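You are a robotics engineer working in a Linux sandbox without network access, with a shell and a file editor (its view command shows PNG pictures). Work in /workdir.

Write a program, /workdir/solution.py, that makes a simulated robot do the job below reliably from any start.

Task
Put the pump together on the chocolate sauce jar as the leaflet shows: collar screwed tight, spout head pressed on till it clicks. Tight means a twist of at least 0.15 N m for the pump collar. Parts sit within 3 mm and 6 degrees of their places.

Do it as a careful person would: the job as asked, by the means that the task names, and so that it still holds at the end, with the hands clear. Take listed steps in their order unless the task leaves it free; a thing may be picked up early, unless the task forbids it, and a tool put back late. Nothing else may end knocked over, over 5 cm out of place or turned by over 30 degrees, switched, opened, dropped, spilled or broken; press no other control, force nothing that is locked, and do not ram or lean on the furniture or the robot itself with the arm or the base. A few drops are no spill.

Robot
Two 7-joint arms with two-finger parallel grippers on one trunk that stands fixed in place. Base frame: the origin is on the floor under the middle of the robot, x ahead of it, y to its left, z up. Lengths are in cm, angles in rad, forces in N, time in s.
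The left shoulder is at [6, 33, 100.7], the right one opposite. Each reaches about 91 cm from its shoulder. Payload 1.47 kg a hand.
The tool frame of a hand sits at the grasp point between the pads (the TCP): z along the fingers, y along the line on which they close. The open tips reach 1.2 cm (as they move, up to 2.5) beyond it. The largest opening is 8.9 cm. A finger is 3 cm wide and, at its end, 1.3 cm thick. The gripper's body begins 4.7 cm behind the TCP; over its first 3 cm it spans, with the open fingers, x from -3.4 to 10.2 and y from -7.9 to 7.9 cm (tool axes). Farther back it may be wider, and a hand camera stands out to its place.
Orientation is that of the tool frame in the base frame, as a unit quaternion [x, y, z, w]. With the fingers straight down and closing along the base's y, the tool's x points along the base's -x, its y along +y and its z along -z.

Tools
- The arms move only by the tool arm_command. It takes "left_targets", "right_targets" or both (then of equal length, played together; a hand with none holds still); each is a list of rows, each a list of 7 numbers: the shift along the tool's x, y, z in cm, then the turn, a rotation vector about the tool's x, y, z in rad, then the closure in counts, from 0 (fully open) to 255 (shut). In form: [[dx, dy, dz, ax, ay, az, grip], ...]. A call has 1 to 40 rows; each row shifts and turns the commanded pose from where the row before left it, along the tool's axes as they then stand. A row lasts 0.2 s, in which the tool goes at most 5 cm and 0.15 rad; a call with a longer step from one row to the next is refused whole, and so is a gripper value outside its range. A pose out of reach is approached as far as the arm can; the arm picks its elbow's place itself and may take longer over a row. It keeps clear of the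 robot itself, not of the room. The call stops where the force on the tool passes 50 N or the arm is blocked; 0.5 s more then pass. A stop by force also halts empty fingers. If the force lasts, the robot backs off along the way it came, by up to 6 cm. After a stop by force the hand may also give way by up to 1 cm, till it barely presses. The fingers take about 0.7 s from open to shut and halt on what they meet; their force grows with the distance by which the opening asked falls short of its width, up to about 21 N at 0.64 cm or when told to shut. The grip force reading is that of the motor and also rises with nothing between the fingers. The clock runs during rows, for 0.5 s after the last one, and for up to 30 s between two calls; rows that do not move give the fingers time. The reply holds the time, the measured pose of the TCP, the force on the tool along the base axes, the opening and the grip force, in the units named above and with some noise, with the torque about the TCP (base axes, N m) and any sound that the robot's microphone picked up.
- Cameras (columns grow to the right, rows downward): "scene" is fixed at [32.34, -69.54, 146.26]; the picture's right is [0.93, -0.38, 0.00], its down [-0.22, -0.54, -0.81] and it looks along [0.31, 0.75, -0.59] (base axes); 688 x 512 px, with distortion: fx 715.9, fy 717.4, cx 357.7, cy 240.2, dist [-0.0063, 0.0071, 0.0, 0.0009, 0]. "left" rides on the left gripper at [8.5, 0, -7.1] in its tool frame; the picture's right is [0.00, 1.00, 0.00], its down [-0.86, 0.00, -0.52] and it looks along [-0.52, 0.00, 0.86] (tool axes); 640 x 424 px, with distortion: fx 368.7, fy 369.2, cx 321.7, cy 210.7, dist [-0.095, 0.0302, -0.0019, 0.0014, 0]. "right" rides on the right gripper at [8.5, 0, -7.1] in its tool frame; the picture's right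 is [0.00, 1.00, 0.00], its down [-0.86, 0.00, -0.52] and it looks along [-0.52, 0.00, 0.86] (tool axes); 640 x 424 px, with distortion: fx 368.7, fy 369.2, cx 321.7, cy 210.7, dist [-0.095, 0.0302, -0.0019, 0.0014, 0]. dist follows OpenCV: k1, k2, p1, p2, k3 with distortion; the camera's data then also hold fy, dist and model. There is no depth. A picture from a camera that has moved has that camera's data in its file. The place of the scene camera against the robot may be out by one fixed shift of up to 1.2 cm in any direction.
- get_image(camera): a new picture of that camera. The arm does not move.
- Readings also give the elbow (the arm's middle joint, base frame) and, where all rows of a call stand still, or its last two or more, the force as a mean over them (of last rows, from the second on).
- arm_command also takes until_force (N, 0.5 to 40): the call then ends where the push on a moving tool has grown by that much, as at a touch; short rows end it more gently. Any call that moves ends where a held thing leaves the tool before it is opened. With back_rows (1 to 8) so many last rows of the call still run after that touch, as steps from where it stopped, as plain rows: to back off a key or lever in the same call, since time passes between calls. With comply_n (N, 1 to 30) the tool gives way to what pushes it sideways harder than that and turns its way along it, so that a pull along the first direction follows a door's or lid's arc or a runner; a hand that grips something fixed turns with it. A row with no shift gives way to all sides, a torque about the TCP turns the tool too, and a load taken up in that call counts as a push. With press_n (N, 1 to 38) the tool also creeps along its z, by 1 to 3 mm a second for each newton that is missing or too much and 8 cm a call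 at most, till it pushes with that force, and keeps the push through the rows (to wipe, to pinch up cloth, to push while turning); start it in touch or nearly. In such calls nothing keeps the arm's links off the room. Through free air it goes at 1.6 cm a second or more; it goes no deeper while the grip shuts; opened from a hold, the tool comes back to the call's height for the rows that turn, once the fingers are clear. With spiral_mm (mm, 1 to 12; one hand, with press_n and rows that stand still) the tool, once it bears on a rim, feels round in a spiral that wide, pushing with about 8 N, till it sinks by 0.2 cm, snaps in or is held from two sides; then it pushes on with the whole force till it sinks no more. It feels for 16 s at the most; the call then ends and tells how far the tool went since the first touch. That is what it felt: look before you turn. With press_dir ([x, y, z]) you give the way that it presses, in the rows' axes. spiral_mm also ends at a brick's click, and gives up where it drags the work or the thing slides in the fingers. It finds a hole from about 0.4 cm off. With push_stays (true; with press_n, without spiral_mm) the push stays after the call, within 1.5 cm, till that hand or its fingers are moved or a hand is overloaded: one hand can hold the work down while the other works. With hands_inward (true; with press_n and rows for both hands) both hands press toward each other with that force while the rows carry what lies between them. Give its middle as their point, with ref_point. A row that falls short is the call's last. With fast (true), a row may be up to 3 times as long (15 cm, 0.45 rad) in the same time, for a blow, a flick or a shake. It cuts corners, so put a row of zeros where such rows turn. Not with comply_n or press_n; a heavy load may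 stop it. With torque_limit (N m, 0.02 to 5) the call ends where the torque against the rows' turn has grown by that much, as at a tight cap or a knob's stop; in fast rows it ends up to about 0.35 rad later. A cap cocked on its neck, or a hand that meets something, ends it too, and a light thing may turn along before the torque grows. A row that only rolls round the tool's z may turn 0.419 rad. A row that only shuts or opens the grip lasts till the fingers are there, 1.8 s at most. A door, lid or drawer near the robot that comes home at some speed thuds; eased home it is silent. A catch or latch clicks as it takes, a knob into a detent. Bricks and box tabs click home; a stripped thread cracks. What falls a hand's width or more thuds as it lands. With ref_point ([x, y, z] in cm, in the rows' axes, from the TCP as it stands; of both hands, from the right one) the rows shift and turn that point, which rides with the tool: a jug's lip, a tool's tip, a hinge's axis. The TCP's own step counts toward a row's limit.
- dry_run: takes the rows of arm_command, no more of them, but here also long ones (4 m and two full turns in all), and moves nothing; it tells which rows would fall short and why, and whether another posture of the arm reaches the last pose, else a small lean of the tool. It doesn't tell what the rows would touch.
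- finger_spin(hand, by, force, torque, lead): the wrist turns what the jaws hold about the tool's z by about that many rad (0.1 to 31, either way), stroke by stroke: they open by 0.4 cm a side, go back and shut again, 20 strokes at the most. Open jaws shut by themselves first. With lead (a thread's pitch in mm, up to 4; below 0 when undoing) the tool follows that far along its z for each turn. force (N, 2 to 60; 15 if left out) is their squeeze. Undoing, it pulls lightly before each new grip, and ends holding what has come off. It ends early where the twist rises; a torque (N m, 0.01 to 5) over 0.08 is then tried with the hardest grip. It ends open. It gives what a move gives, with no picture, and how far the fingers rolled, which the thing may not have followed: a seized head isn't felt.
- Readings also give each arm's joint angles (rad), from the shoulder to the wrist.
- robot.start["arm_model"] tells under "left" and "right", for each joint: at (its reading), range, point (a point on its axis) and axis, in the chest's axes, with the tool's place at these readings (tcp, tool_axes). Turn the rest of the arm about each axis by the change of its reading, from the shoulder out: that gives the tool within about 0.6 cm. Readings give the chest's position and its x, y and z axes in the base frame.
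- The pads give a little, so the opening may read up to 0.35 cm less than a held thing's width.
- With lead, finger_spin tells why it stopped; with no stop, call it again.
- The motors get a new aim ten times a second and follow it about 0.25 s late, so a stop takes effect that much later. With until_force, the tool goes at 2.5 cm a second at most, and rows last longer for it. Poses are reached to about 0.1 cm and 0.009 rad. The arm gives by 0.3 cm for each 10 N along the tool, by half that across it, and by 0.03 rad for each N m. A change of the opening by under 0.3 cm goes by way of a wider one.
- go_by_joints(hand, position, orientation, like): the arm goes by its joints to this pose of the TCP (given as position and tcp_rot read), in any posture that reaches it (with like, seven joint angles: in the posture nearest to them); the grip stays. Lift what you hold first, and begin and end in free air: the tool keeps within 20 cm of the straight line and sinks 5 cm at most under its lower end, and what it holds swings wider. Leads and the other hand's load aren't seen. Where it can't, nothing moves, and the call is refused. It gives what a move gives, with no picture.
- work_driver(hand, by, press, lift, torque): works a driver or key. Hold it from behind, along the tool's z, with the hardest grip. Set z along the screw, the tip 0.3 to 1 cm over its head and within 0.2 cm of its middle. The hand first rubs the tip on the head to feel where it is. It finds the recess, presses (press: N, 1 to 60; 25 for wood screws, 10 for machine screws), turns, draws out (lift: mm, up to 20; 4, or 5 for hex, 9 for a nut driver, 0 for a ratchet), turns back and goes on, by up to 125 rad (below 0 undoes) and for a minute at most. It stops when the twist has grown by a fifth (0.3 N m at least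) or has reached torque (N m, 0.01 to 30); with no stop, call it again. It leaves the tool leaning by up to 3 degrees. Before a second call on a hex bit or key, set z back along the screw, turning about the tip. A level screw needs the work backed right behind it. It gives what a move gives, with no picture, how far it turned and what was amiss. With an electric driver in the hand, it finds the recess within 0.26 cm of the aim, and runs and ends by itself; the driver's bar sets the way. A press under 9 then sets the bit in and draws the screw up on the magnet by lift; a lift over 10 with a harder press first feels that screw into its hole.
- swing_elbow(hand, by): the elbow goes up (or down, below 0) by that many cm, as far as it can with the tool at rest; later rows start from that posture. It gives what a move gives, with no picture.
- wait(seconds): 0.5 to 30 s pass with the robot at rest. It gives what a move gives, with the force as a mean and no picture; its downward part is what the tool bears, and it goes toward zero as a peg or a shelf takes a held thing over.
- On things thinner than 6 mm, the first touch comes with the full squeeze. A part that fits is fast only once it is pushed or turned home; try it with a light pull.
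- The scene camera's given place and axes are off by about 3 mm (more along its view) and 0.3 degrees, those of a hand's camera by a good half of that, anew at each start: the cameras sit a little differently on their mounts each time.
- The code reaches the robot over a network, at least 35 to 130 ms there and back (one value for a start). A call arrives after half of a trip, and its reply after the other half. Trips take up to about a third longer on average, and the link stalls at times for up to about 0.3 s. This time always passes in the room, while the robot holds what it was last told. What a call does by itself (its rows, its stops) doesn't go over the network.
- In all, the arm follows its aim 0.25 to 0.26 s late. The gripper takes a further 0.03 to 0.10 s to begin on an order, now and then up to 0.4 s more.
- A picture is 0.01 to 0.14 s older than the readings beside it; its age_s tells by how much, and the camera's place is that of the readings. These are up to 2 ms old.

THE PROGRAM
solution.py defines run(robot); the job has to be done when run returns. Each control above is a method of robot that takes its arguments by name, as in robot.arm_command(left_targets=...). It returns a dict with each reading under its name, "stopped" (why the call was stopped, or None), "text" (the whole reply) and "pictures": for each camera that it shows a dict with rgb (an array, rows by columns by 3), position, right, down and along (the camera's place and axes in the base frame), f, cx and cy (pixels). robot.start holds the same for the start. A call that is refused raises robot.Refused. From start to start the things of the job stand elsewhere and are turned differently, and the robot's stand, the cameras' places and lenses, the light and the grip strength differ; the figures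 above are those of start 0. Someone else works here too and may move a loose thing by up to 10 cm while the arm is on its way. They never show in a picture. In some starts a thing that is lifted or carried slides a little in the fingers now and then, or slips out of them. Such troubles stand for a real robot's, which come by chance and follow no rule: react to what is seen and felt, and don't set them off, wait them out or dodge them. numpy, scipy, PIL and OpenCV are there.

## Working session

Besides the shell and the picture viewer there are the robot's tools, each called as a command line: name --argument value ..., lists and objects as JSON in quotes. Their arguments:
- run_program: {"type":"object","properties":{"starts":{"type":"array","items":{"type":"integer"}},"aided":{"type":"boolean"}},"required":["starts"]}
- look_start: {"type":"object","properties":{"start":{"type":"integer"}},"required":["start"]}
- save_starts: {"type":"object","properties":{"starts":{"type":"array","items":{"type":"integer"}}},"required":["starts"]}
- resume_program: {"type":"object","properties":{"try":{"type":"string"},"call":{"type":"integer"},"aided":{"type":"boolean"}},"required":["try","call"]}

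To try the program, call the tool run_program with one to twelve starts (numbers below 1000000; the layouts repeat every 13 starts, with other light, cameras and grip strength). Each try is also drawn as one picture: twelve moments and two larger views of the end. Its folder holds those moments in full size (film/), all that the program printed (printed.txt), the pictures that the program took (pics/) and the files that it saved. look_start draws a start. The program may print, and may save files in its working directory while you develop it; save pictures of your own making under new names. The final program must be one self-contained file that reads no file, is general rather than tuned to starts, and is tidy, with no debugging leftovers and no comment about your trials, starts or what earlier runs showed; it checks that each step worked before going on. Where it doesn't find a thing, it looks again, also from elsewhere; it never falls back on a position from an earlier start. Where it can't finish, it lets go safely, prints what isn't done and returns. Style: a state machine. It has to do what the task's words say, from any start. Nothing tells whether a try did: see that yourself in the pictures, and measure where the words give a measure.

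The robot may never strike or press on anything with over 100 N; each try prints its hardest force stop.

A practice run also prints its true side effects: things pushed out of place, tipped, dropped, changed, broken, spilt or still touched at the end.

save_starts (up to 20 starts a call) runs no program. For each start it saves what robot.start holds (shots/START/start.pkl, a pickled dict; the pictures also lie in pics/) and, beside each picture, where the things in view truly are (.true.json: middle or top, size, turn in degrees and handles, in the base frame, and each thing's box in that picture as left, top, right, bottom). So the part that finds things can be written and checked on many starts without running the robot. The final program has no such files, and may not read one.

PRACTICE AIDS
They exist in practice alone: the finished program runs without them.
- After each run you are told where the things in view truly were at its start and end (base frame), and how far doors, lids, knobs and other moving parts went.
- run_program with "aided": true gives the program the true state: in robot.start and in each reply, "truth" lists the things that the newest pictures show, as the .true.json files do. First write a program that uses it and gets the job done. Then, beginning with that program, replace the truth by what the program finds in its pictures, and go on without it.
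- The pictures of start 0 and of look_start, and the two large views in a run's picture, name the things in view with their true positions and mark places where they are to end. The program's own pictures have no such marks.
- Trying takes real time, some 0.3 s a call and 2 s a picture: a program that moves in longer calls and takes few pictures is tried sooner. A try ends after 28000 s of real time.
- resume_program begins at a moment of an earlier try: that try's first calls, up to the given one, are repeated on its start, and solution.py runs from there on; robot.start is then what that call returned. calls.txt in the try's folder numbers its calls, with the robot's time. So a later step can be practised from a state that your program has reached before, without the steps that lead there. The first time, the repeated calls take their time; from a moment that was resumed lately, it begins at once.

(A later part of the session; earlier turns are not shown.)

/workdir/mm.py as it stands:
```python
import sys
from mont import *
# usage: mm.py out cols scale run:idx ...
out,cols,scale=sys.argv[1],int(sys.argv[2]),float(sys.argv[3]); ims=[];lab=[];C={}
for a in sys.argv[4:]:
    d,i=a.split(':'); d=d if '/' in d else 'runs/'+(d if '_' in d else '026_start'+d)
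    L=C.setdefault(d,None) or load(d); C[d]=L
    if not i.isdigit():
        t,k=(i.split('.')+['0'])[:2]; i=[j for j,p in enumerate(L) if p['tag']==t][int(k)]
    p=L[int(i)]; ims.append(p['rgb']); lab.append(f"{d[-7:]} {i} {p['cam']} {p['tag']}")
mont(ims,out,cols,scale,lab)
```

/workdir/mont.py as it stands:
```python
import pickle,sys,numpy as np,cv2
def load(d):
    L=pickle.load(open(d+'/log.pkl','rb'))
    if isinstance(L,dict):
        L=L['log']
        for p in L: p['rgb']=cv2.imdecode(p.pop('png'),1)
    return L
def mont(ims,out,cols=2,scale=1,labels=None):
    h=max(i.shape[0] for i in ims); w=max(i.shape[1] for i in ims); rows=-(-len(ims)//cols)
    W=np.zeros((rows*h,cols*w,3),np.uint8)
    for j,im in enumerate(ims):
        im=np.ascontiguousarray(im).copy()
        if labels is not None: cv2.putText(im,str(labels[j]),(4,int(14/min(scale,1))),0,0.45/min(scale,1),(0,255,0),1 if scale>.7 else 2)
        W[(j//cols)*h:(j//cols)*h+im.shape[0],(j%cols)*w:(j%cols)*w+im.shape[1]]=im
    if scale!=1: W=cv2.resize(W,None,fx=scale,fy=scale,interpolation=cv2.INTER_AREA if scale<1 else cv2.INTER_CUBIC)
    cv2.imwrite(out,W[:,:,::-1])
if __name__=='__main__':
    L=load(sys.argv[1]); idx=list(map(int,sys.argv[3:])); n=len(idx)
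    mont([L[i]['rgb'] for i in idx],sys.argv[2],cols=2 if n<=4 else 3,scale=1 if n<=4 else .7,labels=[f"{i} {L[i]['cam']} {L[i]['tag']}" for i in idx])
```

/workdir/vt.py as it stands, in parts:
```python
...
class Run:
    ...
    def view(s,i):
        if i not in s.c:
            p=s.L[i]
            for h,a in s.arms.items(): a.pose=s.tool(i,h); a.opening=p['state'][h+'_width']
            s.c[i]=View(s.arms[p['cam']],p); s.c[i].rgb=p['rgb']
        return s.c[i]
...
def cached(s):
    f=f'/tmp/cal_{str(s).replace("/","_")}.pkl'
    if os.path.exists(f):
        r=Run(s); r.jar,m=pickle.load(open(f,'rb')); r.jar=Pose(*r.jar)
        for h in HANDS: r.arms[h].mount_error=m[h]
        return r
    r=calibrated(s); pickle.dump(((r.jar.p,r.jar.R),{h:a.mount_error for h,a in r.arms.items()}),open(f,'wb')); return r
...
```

```bash
cd /workdir; python3 mm.py v/a.png 3 1 2:survey.0 2:survey.1 2:calib.0 2:calib.1 2:calib.2 2:near.0 2:spout.0 2:check.1 2:check.2 | head; head -70 runs/026_start2/trace.txt | cut -c1-230
```

```text
STATE START barrel
  #1 t=1.8 go_by l 0  [ 36.83  17.25 108.99] az 203.6 tilt 17.7 F [0.1, 0.0, -0.5] M [0.02, 0.01, -0.02] w 8.88 0.1 q [ 0.83 -0.43 -0.12  2.12 -0.35  1.52 -2.  ]
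  #2 t=3.1 go_by l 0  [ 38.5   17.46 108.65] az 225.6 tilt 33.0 F [-0.9, -0.8, 0.0] M [0.01, -0.01, 0.05] w 8.88 0.1 q [ 0.59 -0.33  0.18  2.1  -0.49  1.55 -1.59]
  #3 t=4.3 go_by l 0  [ 40.14  17.7  108.23] az 242.3 tilt 46.3 F [0.1, 0.9, -1.3] M [0.02, 0.02, 0.01] w 8.88 0.0 q [ 0.34 -0.25  0.48  2.09 -0.64  1.59 -1.19]
  #4 t=5.6 go_by l 0  [ 41.81  17.93 107.89] az 253.0 tilt 57.5 F [0.4, 1.1, 0.0] M [-0.02, 0.03, 0.0] w 8.88 0.1 q [ 0.08 -0.17  0.78  2.09 -0.79  1.64 -0.78]
  #5 t=6.9 go_by l 0  [ 43.48  18.16 107.54] az 259.8 tilt 65.8 F [0.0, 0.1, -0.9] M [-0.03, 0.04, 0.02] w 8.88 0.0 q [-0.3  -0.1   1.18  2.08 -0.91  1.69 -0.38]
  #6 t=8.2 go_by l 0  [ 45.04  18.34 107.15] az -89.2 tilt 68.2 F [1.3, 1.0, -0.7] M [-0.05, 0.01, -0.02] w 8.88 0.2 q [-0.66  0.06  1.6   2.06 -1.06  1.79  0.04]
  #7 t=9.5 go_by l 0  [ 46.73  18.52 106.74] az -47.4 tilt 53.3 F [0.3, -0.1, 0.7] M [0.02, 0.01, -0.02] w 8.88 0.1 q [-1.01  0.4   2.01  2.08 -1.15  1.79  0.45]
  #8 t=10.8 go_by l 0  [ 48.34  18.82 106.43] az -16.0 tilt 35.3 F [-0.2, 0.8, -0.3] M [0.0, 0.0, 0.01] w 8.88 0.0 q [-1.26  0.83  2.22  2.23 -1.24  1.56  0.84]
  #9 t=12.1 go_by l 0  [ 50.02  19.01 105.95] az 0.1 tilt 37.9 F [-0.4, -0.4, -0.9] M [0.02, -0.03, 0.0] w 8.88 0.0 q [-1.35  1.08  2.21  2.37 -1.41  1.37  1.25]
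  #10 t=12.9 arm_c l 1  [ 50.04  18.99 105.97] az 0.0 tilt 37.9 F [-0.4, 0.4, 0.8] M [-0.02, -0.01, 0.04] w 8.88 0.0
  #11 pic 0 left survey
  #12 t=14.7 go_by r 0  [ 44.74 -14.23 105.73] az 161.3 tilt 11.1 F [0.2, 0.5, 0.5] M [-0.07, 0.03, 0.01] w 8.87 0.1 q [ 0.83 -0.16 -0.26  1.96 -0.24  1.37 -2.19]
  #13 t=15.9 go_by r 0  [ 45.35 -14.75 105.77] az 142.8 tilt 21.4 F [0.7, -0.3, 0.4] M [-0.04, -0.03, -0.02] w 8.87 0.0 q [ 0.59 -0.13  0.03  1.95 -0.37  1.4  -1.81]
  #14 t=17.1 go_by r 0  [ 45.93 -15.27 105.75] az 125.8 tilt 31.7 F [0.1, 0.3, 0.9] M [0.01, 0.03, 0.0] w 8.87 0.0 q [ 0.4  -0.1   0.28  1.96 -0.52  1.44 -1.43]
  #15 t=18.4 go_by r 0  [ 46.46 -15.82 105.8 ] az 111.6 tilt 41.0 F [0.0, 0.1, 0.3] M [-0.01, -0.05, -0.01] w 8.87 0.1 q [ 0.19 -0.07  0.55  1.96 -0.65  1.48 -1.04]
  #16 t=19.6 go_by r 0  [ 47.09 -16.38 105.87] az 101.0 tilt 49.4 F [-0.6, 0.7, -0.2] M [-0.03, -0.02, 0.01] w 8.87 0.1 q [-0.08 -0.04  0.86  1.98 -0.79  1.52 -0.67]
  #17 t=20.9 go_by r 0  [ 47.63 -16.88 105.86] az 90.0 tilt 55.3 F [0.0, 0.5, -0.9] M [-0.01, -0.04, 0.03] w 8.87 0.0 q [-0.06  0.01  0.88  1.99 -0.9   1.58 -0.29] !! other posture
  #18 t=22.7 go_by r 0  [ 48.25 -17.41 105.88] az 70.0 tilt 53.0 F [-0.3, 0.3, -0.3] M [-0.02, 0.01, 0.01] w 8.87 0.0 q [-0.86  0.21  1.76  2.   -1.03  1.67  0.11]
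  #19 t=23.9 go_by r 0  [ 48.85 -17.9  105.97] az 36.6 tilt 38.4 F [0.4, 0.1, -0.7] M [0.03, 0.01, -0.02] w 8.87 0.2 q [-1.14  0.55  2.07  2.08 -1.11  1.62  0.48]
  #20 t=25.1 go_by r 0  [ 49.4  -18.46 105.94] az 15.2 tilt 32.0 F [0.3, -0.3, -0.4] M [-0.02, 0.0, 0.02] w 8.87 0.1 q [-1.3   0.88  2.2   2.24 -1.23  1.45  0.86]
  #21 t=26.4 go_by r 0  [ 49.96 -18.96 106.01] az 0.3 tilt 38.0 F [0.7, -0.8, 0.2] M [-0.02, 0.01, -0.02] w 8.87 0.0 q [-1.38  1.06  2.22  2.37 -1.39  1.34  1.24]
  #22 t=27.2 arm_c r 1  [ 49.98 -19.   106.  ] az 0.3 tilt 37.9 F [-0.1, 0.0, 0.9] M [0.01, 0.01, 0.01] w 8.87 0.1
  #23 pic 1 right survey
  #24 t=28.6 go_by r 0  [ 47.99 -24.73 106.19] az 1.7 tilt 34.6 F [-1.0, 0.0, -0.7] M [-0.01, 0.0, -0.02] w 8.87 0.1 q [-1.61  1.1   2.3   2.43 -1.25  1.31  1.04]
  #25 t=29.9 go_by r 0  [ 45.97 -30.48 106.42] az 2.1 tilt 31.6 F [0.3, -0.1, 0.9] M [0.01, -0.01, 0.0] w 8.87 0.0 q [-1.84  1.15  2.36  2.47 -1.12  1.29  0.84]
  #26 t=31.7 go_by r 0  [ 44.07 -36.19 106.62] az 1.4 tilt 30.2 F [-0.5, -0.4, 1.0] M [0.03, -0.01, 0.02] w 8.87 0.0 q [-2.08  1.18  2.39  2.49 -1.    1.25  0.64]
  #27 t=32.8 go_by r 0  [ 42.02 -41.94 106.74] az 0.1 tilt 30.0 F [-0.8, 0.2, -0.9] M [-0.01, 0.0, 0.0] w 8.87 0.2 q [-2.31  1.19  2.4   2.51 -0.9   1.2   0.45]
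  #28 t=34.3 arm_c r 1  [ 41.97 -41.99 106.76] az 0.0 tilt 30.0 F [0.0, 0.1, -0.2] M [0.02, -0.04, -0.01] w 8.87 0.0
  #29 t=35.9 go_by l 0  [ 57.08  16.35 103.32] az -20.9 tilt 31.4 F [0.4, -0.3, 0.5] M [0.01, 0.04, 0.0] w 8.88 0.1 q [-1.21  1.07  1.93  2.12 -1.25  1.1   0.74]
  #30 t=37.3 go_by l 0  [ 64.13  13.69 100.7 ] az -40.5 tilt 36.6 F [0.1, 0.2, -0.3] M [0.02, -0.04, 0.0] w 8.88 0.0 q [-1.02  1.1   1.67  1.9  -1.09  0.87  0.22]
  #31 t=38.8 go_by l 0  [71.19 10.99 98.1 ] az -56.4 tilt 45.0 F [-0.6, 0.0, -1.1] M [0.01, 0.02, -0.01] w 8.88 0.1 q [-0.81  1.14  1.46  1.69 -0.96  0.65 -0.27]
  #32 t=39.6 arm_c l 1  [71.18 11.01 98.08] az -56.4 tilt 45.0 F [0.5, 0.1, 0.1] M [0.01, -0.01, -0.01] w 8.88 0.0
  #33 pic 2 left calib
  #34 t=41.2 go_by l 0  [70.18 10.92 97.36] az -54.4 tilt 50.6 F [0.3, 0.3, 0.2] M [-0.01, 0.0, 0.01] w 8.88 0.0 q [-0.85  1.03  1.34  1.82 -0.73  0.4  -0.36]
  #35 t=42.3 go_by l 0  [69.26 10.69 96.66] az -50.4 tilt 56.6 F [0.3, 0.1, 0.3] M [0.0, -0.01, 0.0] w 8.88 0.1 q [-0.86  0.95  1.26  1.95 -0.62  0.13 -0.37]
  #36 t=43.5 go_by l 0  [68.28 10.42 95.94] az -44.5 tilt 62.7 F [0.9, -0.1, -0.9] M [0.02, 0.0, -0.01] w 8.88 0.1 q [-0.8   0.84  1.13  2.08 -0.55 -0.19 -0.31]
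  #37 t=44.7 go_by l 0  [67.24 10.1  95.22] az -37.4 tilt 68.1 F [0.0, 0.2, 0.3] M [-0.02, 0.01, -0.03] w 8.88 0.1 q [-0.66  0.75  1.01  2.2  -0.26 -0.52 -0.45]
  #38 t=45.8 go_by l 0  [66.26  9.84 94.49] az -29.2 tilt 72.1 F [-1.6, 0.3, -0.8] M [0.01, 0.01, -0.01] w 8.88 0.1 q [-0.46  0.71  0.89  2.26 -0.04 -0.8  -0.49]
  #39 t=46.9 go_by l 0  [65.27  9.6  93.79] az -21.8 tilt 74.8 F [0.2, 0.7, 0.5] M [-0.01, 0.07, -0.04] w 8.88 0.1 q [-0.3   0.74  0.84  2.26  0.16 -1.02 -0.6 ]
  #40 t=47.7 arm_c l 1  [65.29  9.64 93.79] az -21.4 tilt 74.8 F [-0.3, -0.7, 0.4] M [-0.02, 0.02, 0.0] w 8.88 0.1
  #41 pic 3 left calib
  #42 t=49.3 go_by l 0  [65.75  9.12 94.44] az -26.5 tilt 71.4 F [-0.4, -0.9, 0.4] M [-0.01, -0.02, 0.02] w 8.88 0.0 q [-0.38  0.66  0.81  2.27 -0.04 -0.81 -0.29]
  #43 t=50.4 go_by l 0  [66.11  8.42 94.89] az -29.9 tilt 65.4 F [0.6, -0.7, 0.0] M [0.03, 0.02, 0.0] w 8.88 0.1 q [-0.49  0.61  0.85  2.22 -0.26 -0.54 -0.05]
  #44 t=51.6 go_by l 0  [66.57  7.85 95.37] az -29.2 tilt 57.2 F [-0.4, -0.3, 0.6] M [-0.04, -0.02, -0.01] w 8.88 0.0 q [-0.57  0.58  0.93  2.14 -0.37 -0.25  0.12]
  #45 t=52.7 go_by l 0  [67.02  7.2  95.89] az -24.4 tilt 47.5 F [0.3, -0.5, 0.0] M [-0.01, 0.02, -0.01] w 8.88 0.2 q [-0.56  0.55  0.94  2.01 -0.62  0.04  0.44]
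  #46 t=53.9 go_by l 0  [67.4   6.51 96.46] az -16.8 tilt 39.6 F [0.4, -0.8, -0.4] M [0.01, 0.01, -0.02] w 8.88 0.0 q [-0.54  0.58  1.02  1.88 -0.92  0.35  0.78]
  #47 t=54.9 go_by l 0  [67.84  5.9  97.  ] az -7.7 tilt 36.3 F [0.2, 0.4, -0.1] M [0.01, 0.02, 0.02] w 8.88 0.1 q [-0.42  0.57  0.99  1.78 -1.06  0.58  1.02]
  #48 t=56.1 go_by l 0  [68.24  5.27 97.49] az 2.3 tilt 38.5 F [0.5, 0.5, -0.8] M [-0.01, -0.02, 0.01] w 8.88 0.1 q [-0.35  0.64  1.07  1.7  -1.31  0.85  1.31]
  #49 t=57.4 go_by l 0  [68.6   4.6  98.03] az 13.4 tilt 45.0 F [0.0, -0.9, -0.1] M [0.04, 0.0, 0.01] w 8.88 0.0 q [-0.26  0.68  1.08  1.65 -1.5   1.06  1.59]
  #50 t=58.2 arm_c l 1  [68.59  4.6  98.04] az 13.4 tilt 45.0 F [0.1, 0.4, 0.6] M [0.01, -0.01, 0.01] w 8.88 0.0
  #51 pic 4 left calib
  #52 t=62.5 arm_c l 17  [ 41.97  42.04 106.91] az 0.1 tilt 30.2 F [-0.5, -0.8, -0.4] M [0.04, -0.02, 0.01] w 8.88 0.0
  #53 t=63.9 go_by r 0  [ 45.26 -35.85 105.64] az 4.9 tilt 27.7 F [0.7, 0.3, 0.0] M [0.01, 0.01, -0.02] w 8.87 0.1 q [-2.01  1.19  2.3   2.44 -0.97  1.24  0.58]
  #54 t=65.1 go_by r 0  [ 48.6  -29.82 104.54] az 8.2 tilt 26.2 F [0.6, -0.1, 0.4] M [0.04, -0.02, -0.04] w 8.87 0.1 q [-1.73  1.15  2.2   2.35 -1.05  1.25  0.7 ]
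  #55 t=66.4 go_by r 0  [ 51.9  -23.73 103.5 ] az 9.3 tilt 24.7 F [-0.2, 0.6, 0.0] M [-0.01, 0.0, 0.03] w 8.87 0.0 q [-1.46  1.09  2.08  2.24 -1.12  1.26  0.82]
  #56 t=67.5 go_by r 0  [ 55.23 -17.74 102.38] az 8.5 tilt 24.5 F [0.3, 0.4, -0.3] M [0.01, 0.02, -0.01] w 8.87 0.1 q [-1.19  1.04  1.96  2.11 -1.22  1.27  0.95]
  #57 t=68.6 go_by r 0  [ 58.51 -11.6  101.31] az 6.0 tilt 26.0 F [1.0, 0.1, 0.5] M [-0.02, -0.03, -0.01] w 8.87 0.1 q [-0.91  0.99  1.81  1.96 -1.32  1.29  1.08]
  #58 t=69.9 go_by r 0  [ 61.82  -5.53 100.22] az 2.8 tilt 30.2 F [0.6, 1.0, -0.3] M [0.0, -0.07, -0.02] w 8.87 0.0 q [-0.63  0.95  1.65  1.8  -1.45  1.29  1.21]
  #59 t=71.1 go_by r 0  [65.13  0.44 99.06] az -1.8 tilt 36.3 F [-0.8, 0.0, 0.2] M [-0.03, 0.0, 0.0] w 8.87 0.0 q [-0.33  0.94  1.45  1.6  -1.56  1.29  1.35]
  #60 t=72.3 go_by r 0  [68.48  6.53 98.03] az -5.4 tilt 44.9 F [-0.6, 0.3, 0.3] M [-0.04, 0.0, -0.04] w 8.87 0.0 q [-0.04  0.99  1.26  1.39 -1.73  1.28  1.48]
  #61 t=73.2 arm_c r 1  [68.47  6.58 98.04] az -5.4 tilt 45.0 F [0.1, 1.0, -0.5] M [0.02, -0.03, 0.02] w 8.87 0.1
  #62 pic 5 right calib
  #63 t=74.6 go_by r 0  [68.09  5.94 97.49] az 7.4 tilt 38.7 F [0.6, 0.2, 0.1] M [0.0, 0.02, -0.01] w 8.87 0.1 q [-0.13  0.89  1.17  1.45 -1.47  1.02  1.21]
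  #64 t=75.8 go_by r 0  [67.79  5.3  96.99] az 18.9 tilt 36.4 F [0.6, 0.0, -0.6] M [-0.02, 0.0, 0.0] w 8.87 0.0 q [-0.2   0.81  1.07  1.52 -1.2   0.74  0.94]
  #65 t=76.9 go_by r 0  [67.49  4.6  96.48] az 28.9 tilt 39.7 F [0.5, -0.3, 0.0] M [-0.01, 0.02, 0.02] w 8.87 0.1 q [-0.29  0.78  1.02  1.63 -0.97  0.48  0.66]
  #66 t=78.2 go_by r 0  [67.15  3.87 95.89] az 36.5 tilt 47.6 F [-0.1, 0.3, 0.5] M [-0.02, -0.01, 0.04] w 8.87 0.1 q [-0.34  0.76  0.96  1.76 -0.73  0.19  0.38]
  #67 t=79.5 go_by r 0  [66.89  3.19 95.34] az 40.8 tilt 56.9 F [-0.2, -0.2, -0.2] M [0.04, 0.03, 0.07] w 8.87 0.0 q [-0.35  0.76  0.9   1.88 -0.57 -0.1   0.17]
  #68 t=81.4 go_by r 0  [66.51  2.54 94.85] az 40.9 tilt 65.4 F [-0.3, 0.5, -0.2] M [0.03, -0.02, -0.01] w 8.87 0.2 q [-0.28  0.75  0.82  2.   -0.33 -0.41 -0.07]
  #69 t=83.3 go_by r 0  [66.19  1.78 94.37] az 36.2 tilt 71.8 F [-0.6, 0.2, -0.4] M [-0.01, 0.0, 0.0] w 8.87 0.1 q [-0.17  0.77  0.78  2.06 -0.06 -0.7  -0.35]
```

View /workdir/v/a.png

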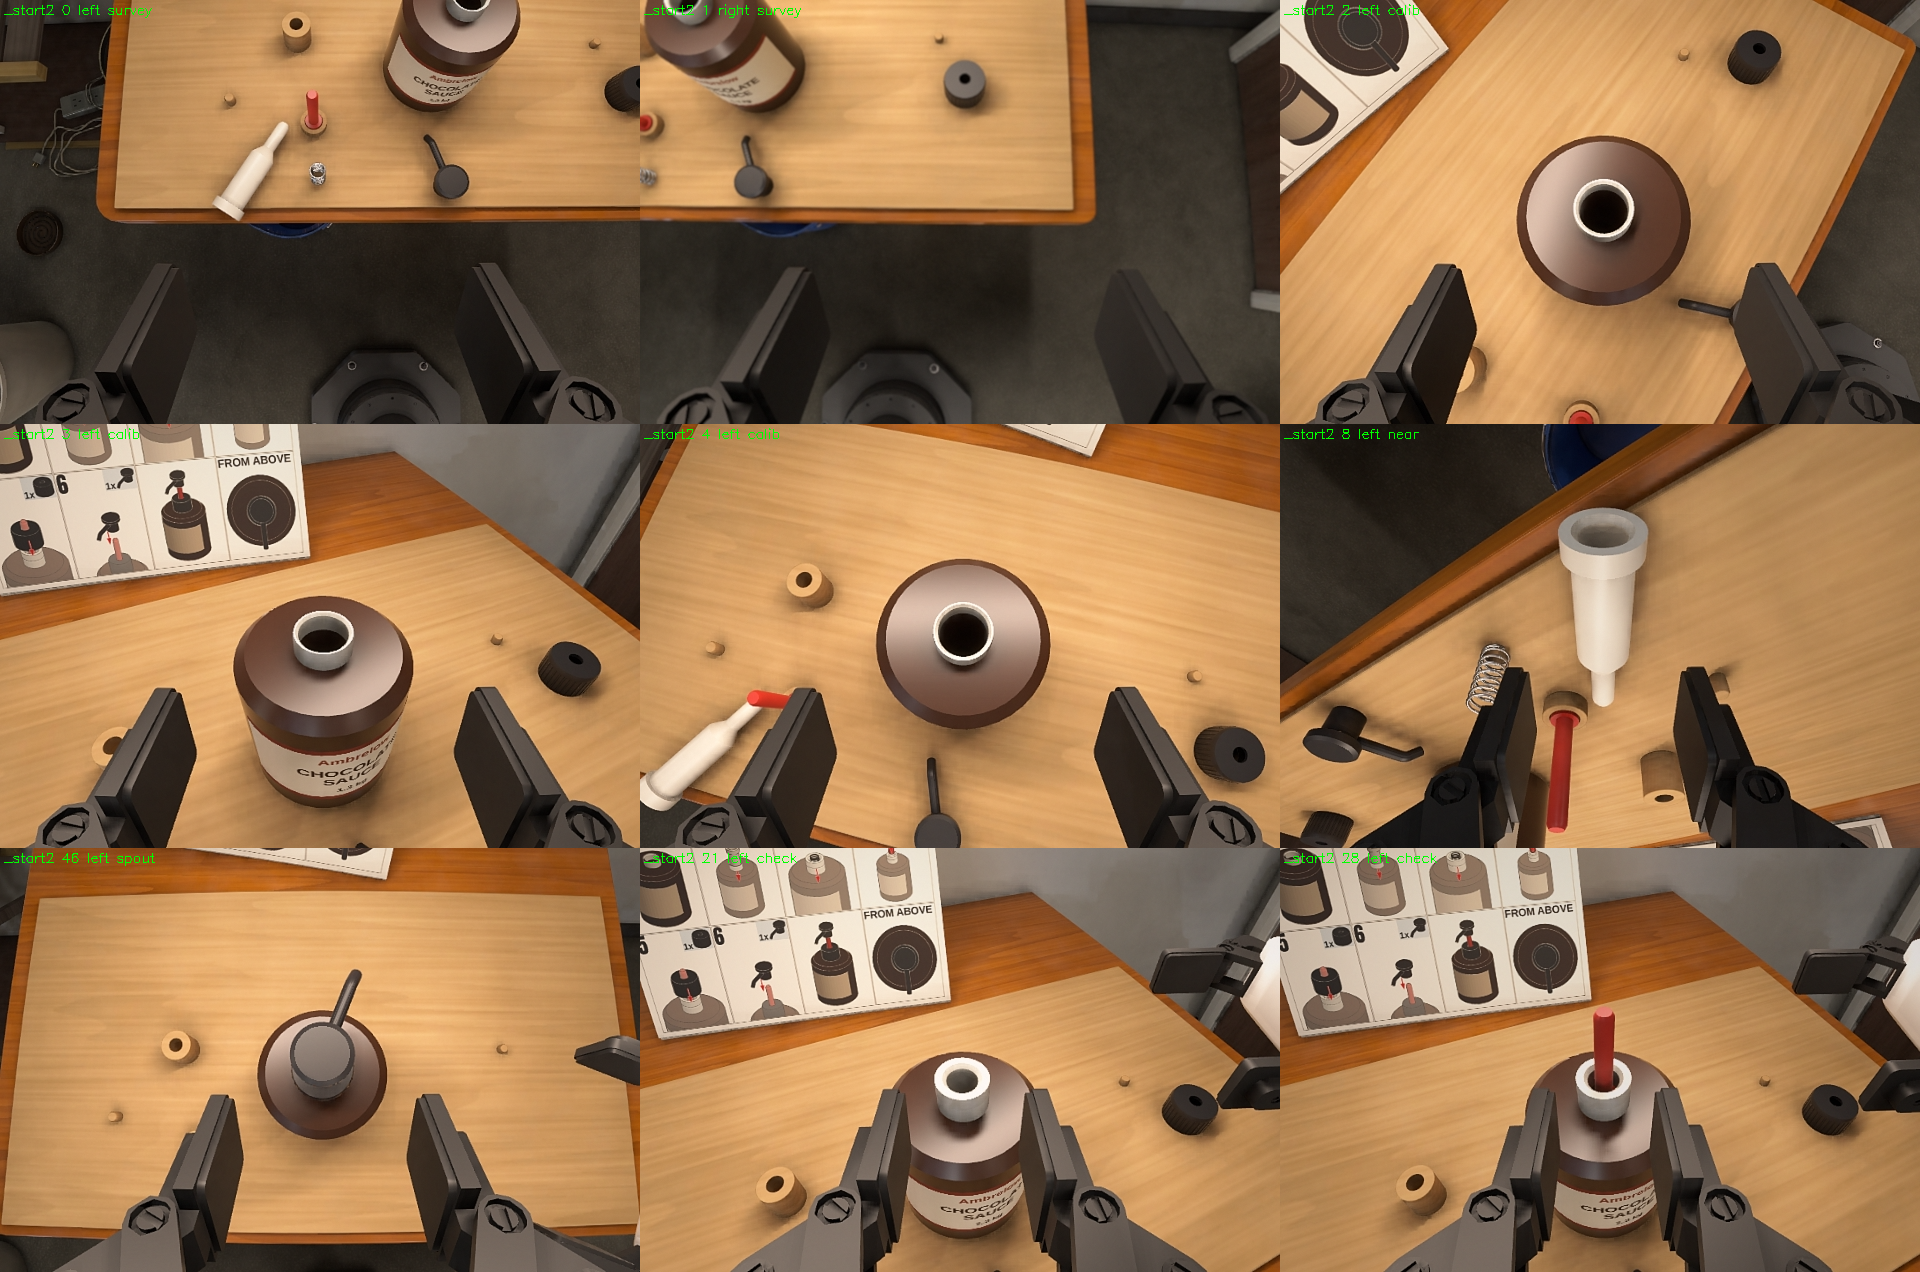

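```bash
cd /workdir; cat > /tmp/t.py <<'EOF'
exec(open('/workdir/vt.py').read())
ims=[]
for s,i in((2,0),(5,1),(9,0),(7,33)):
    r=cached(s); v=r.view(i); print(s,i,r.L[i]['tag'])
    ims.append(v.rgb)
    k=(v.free&v.table)
    a=np.dstack([v.colours['red'],v.colours['white'],v.colours['dark']])*255; a[~k]=a[~k]*.4+40; ims.append(a.astype(np.uint8))
    a=np.dstack([v.colours['any'],v.colours['metal'],v.colours['metal']])*255; a[~k]=a[~k]*.4+40; ims.append(a.astype(np.uint8))
mont(ims,'v/a.png',3,.9)
EOF
python3 /tmp/t.py | head
```

```text
2 0 survey
5 1 survey
9 0 survey
7 33 survey
```

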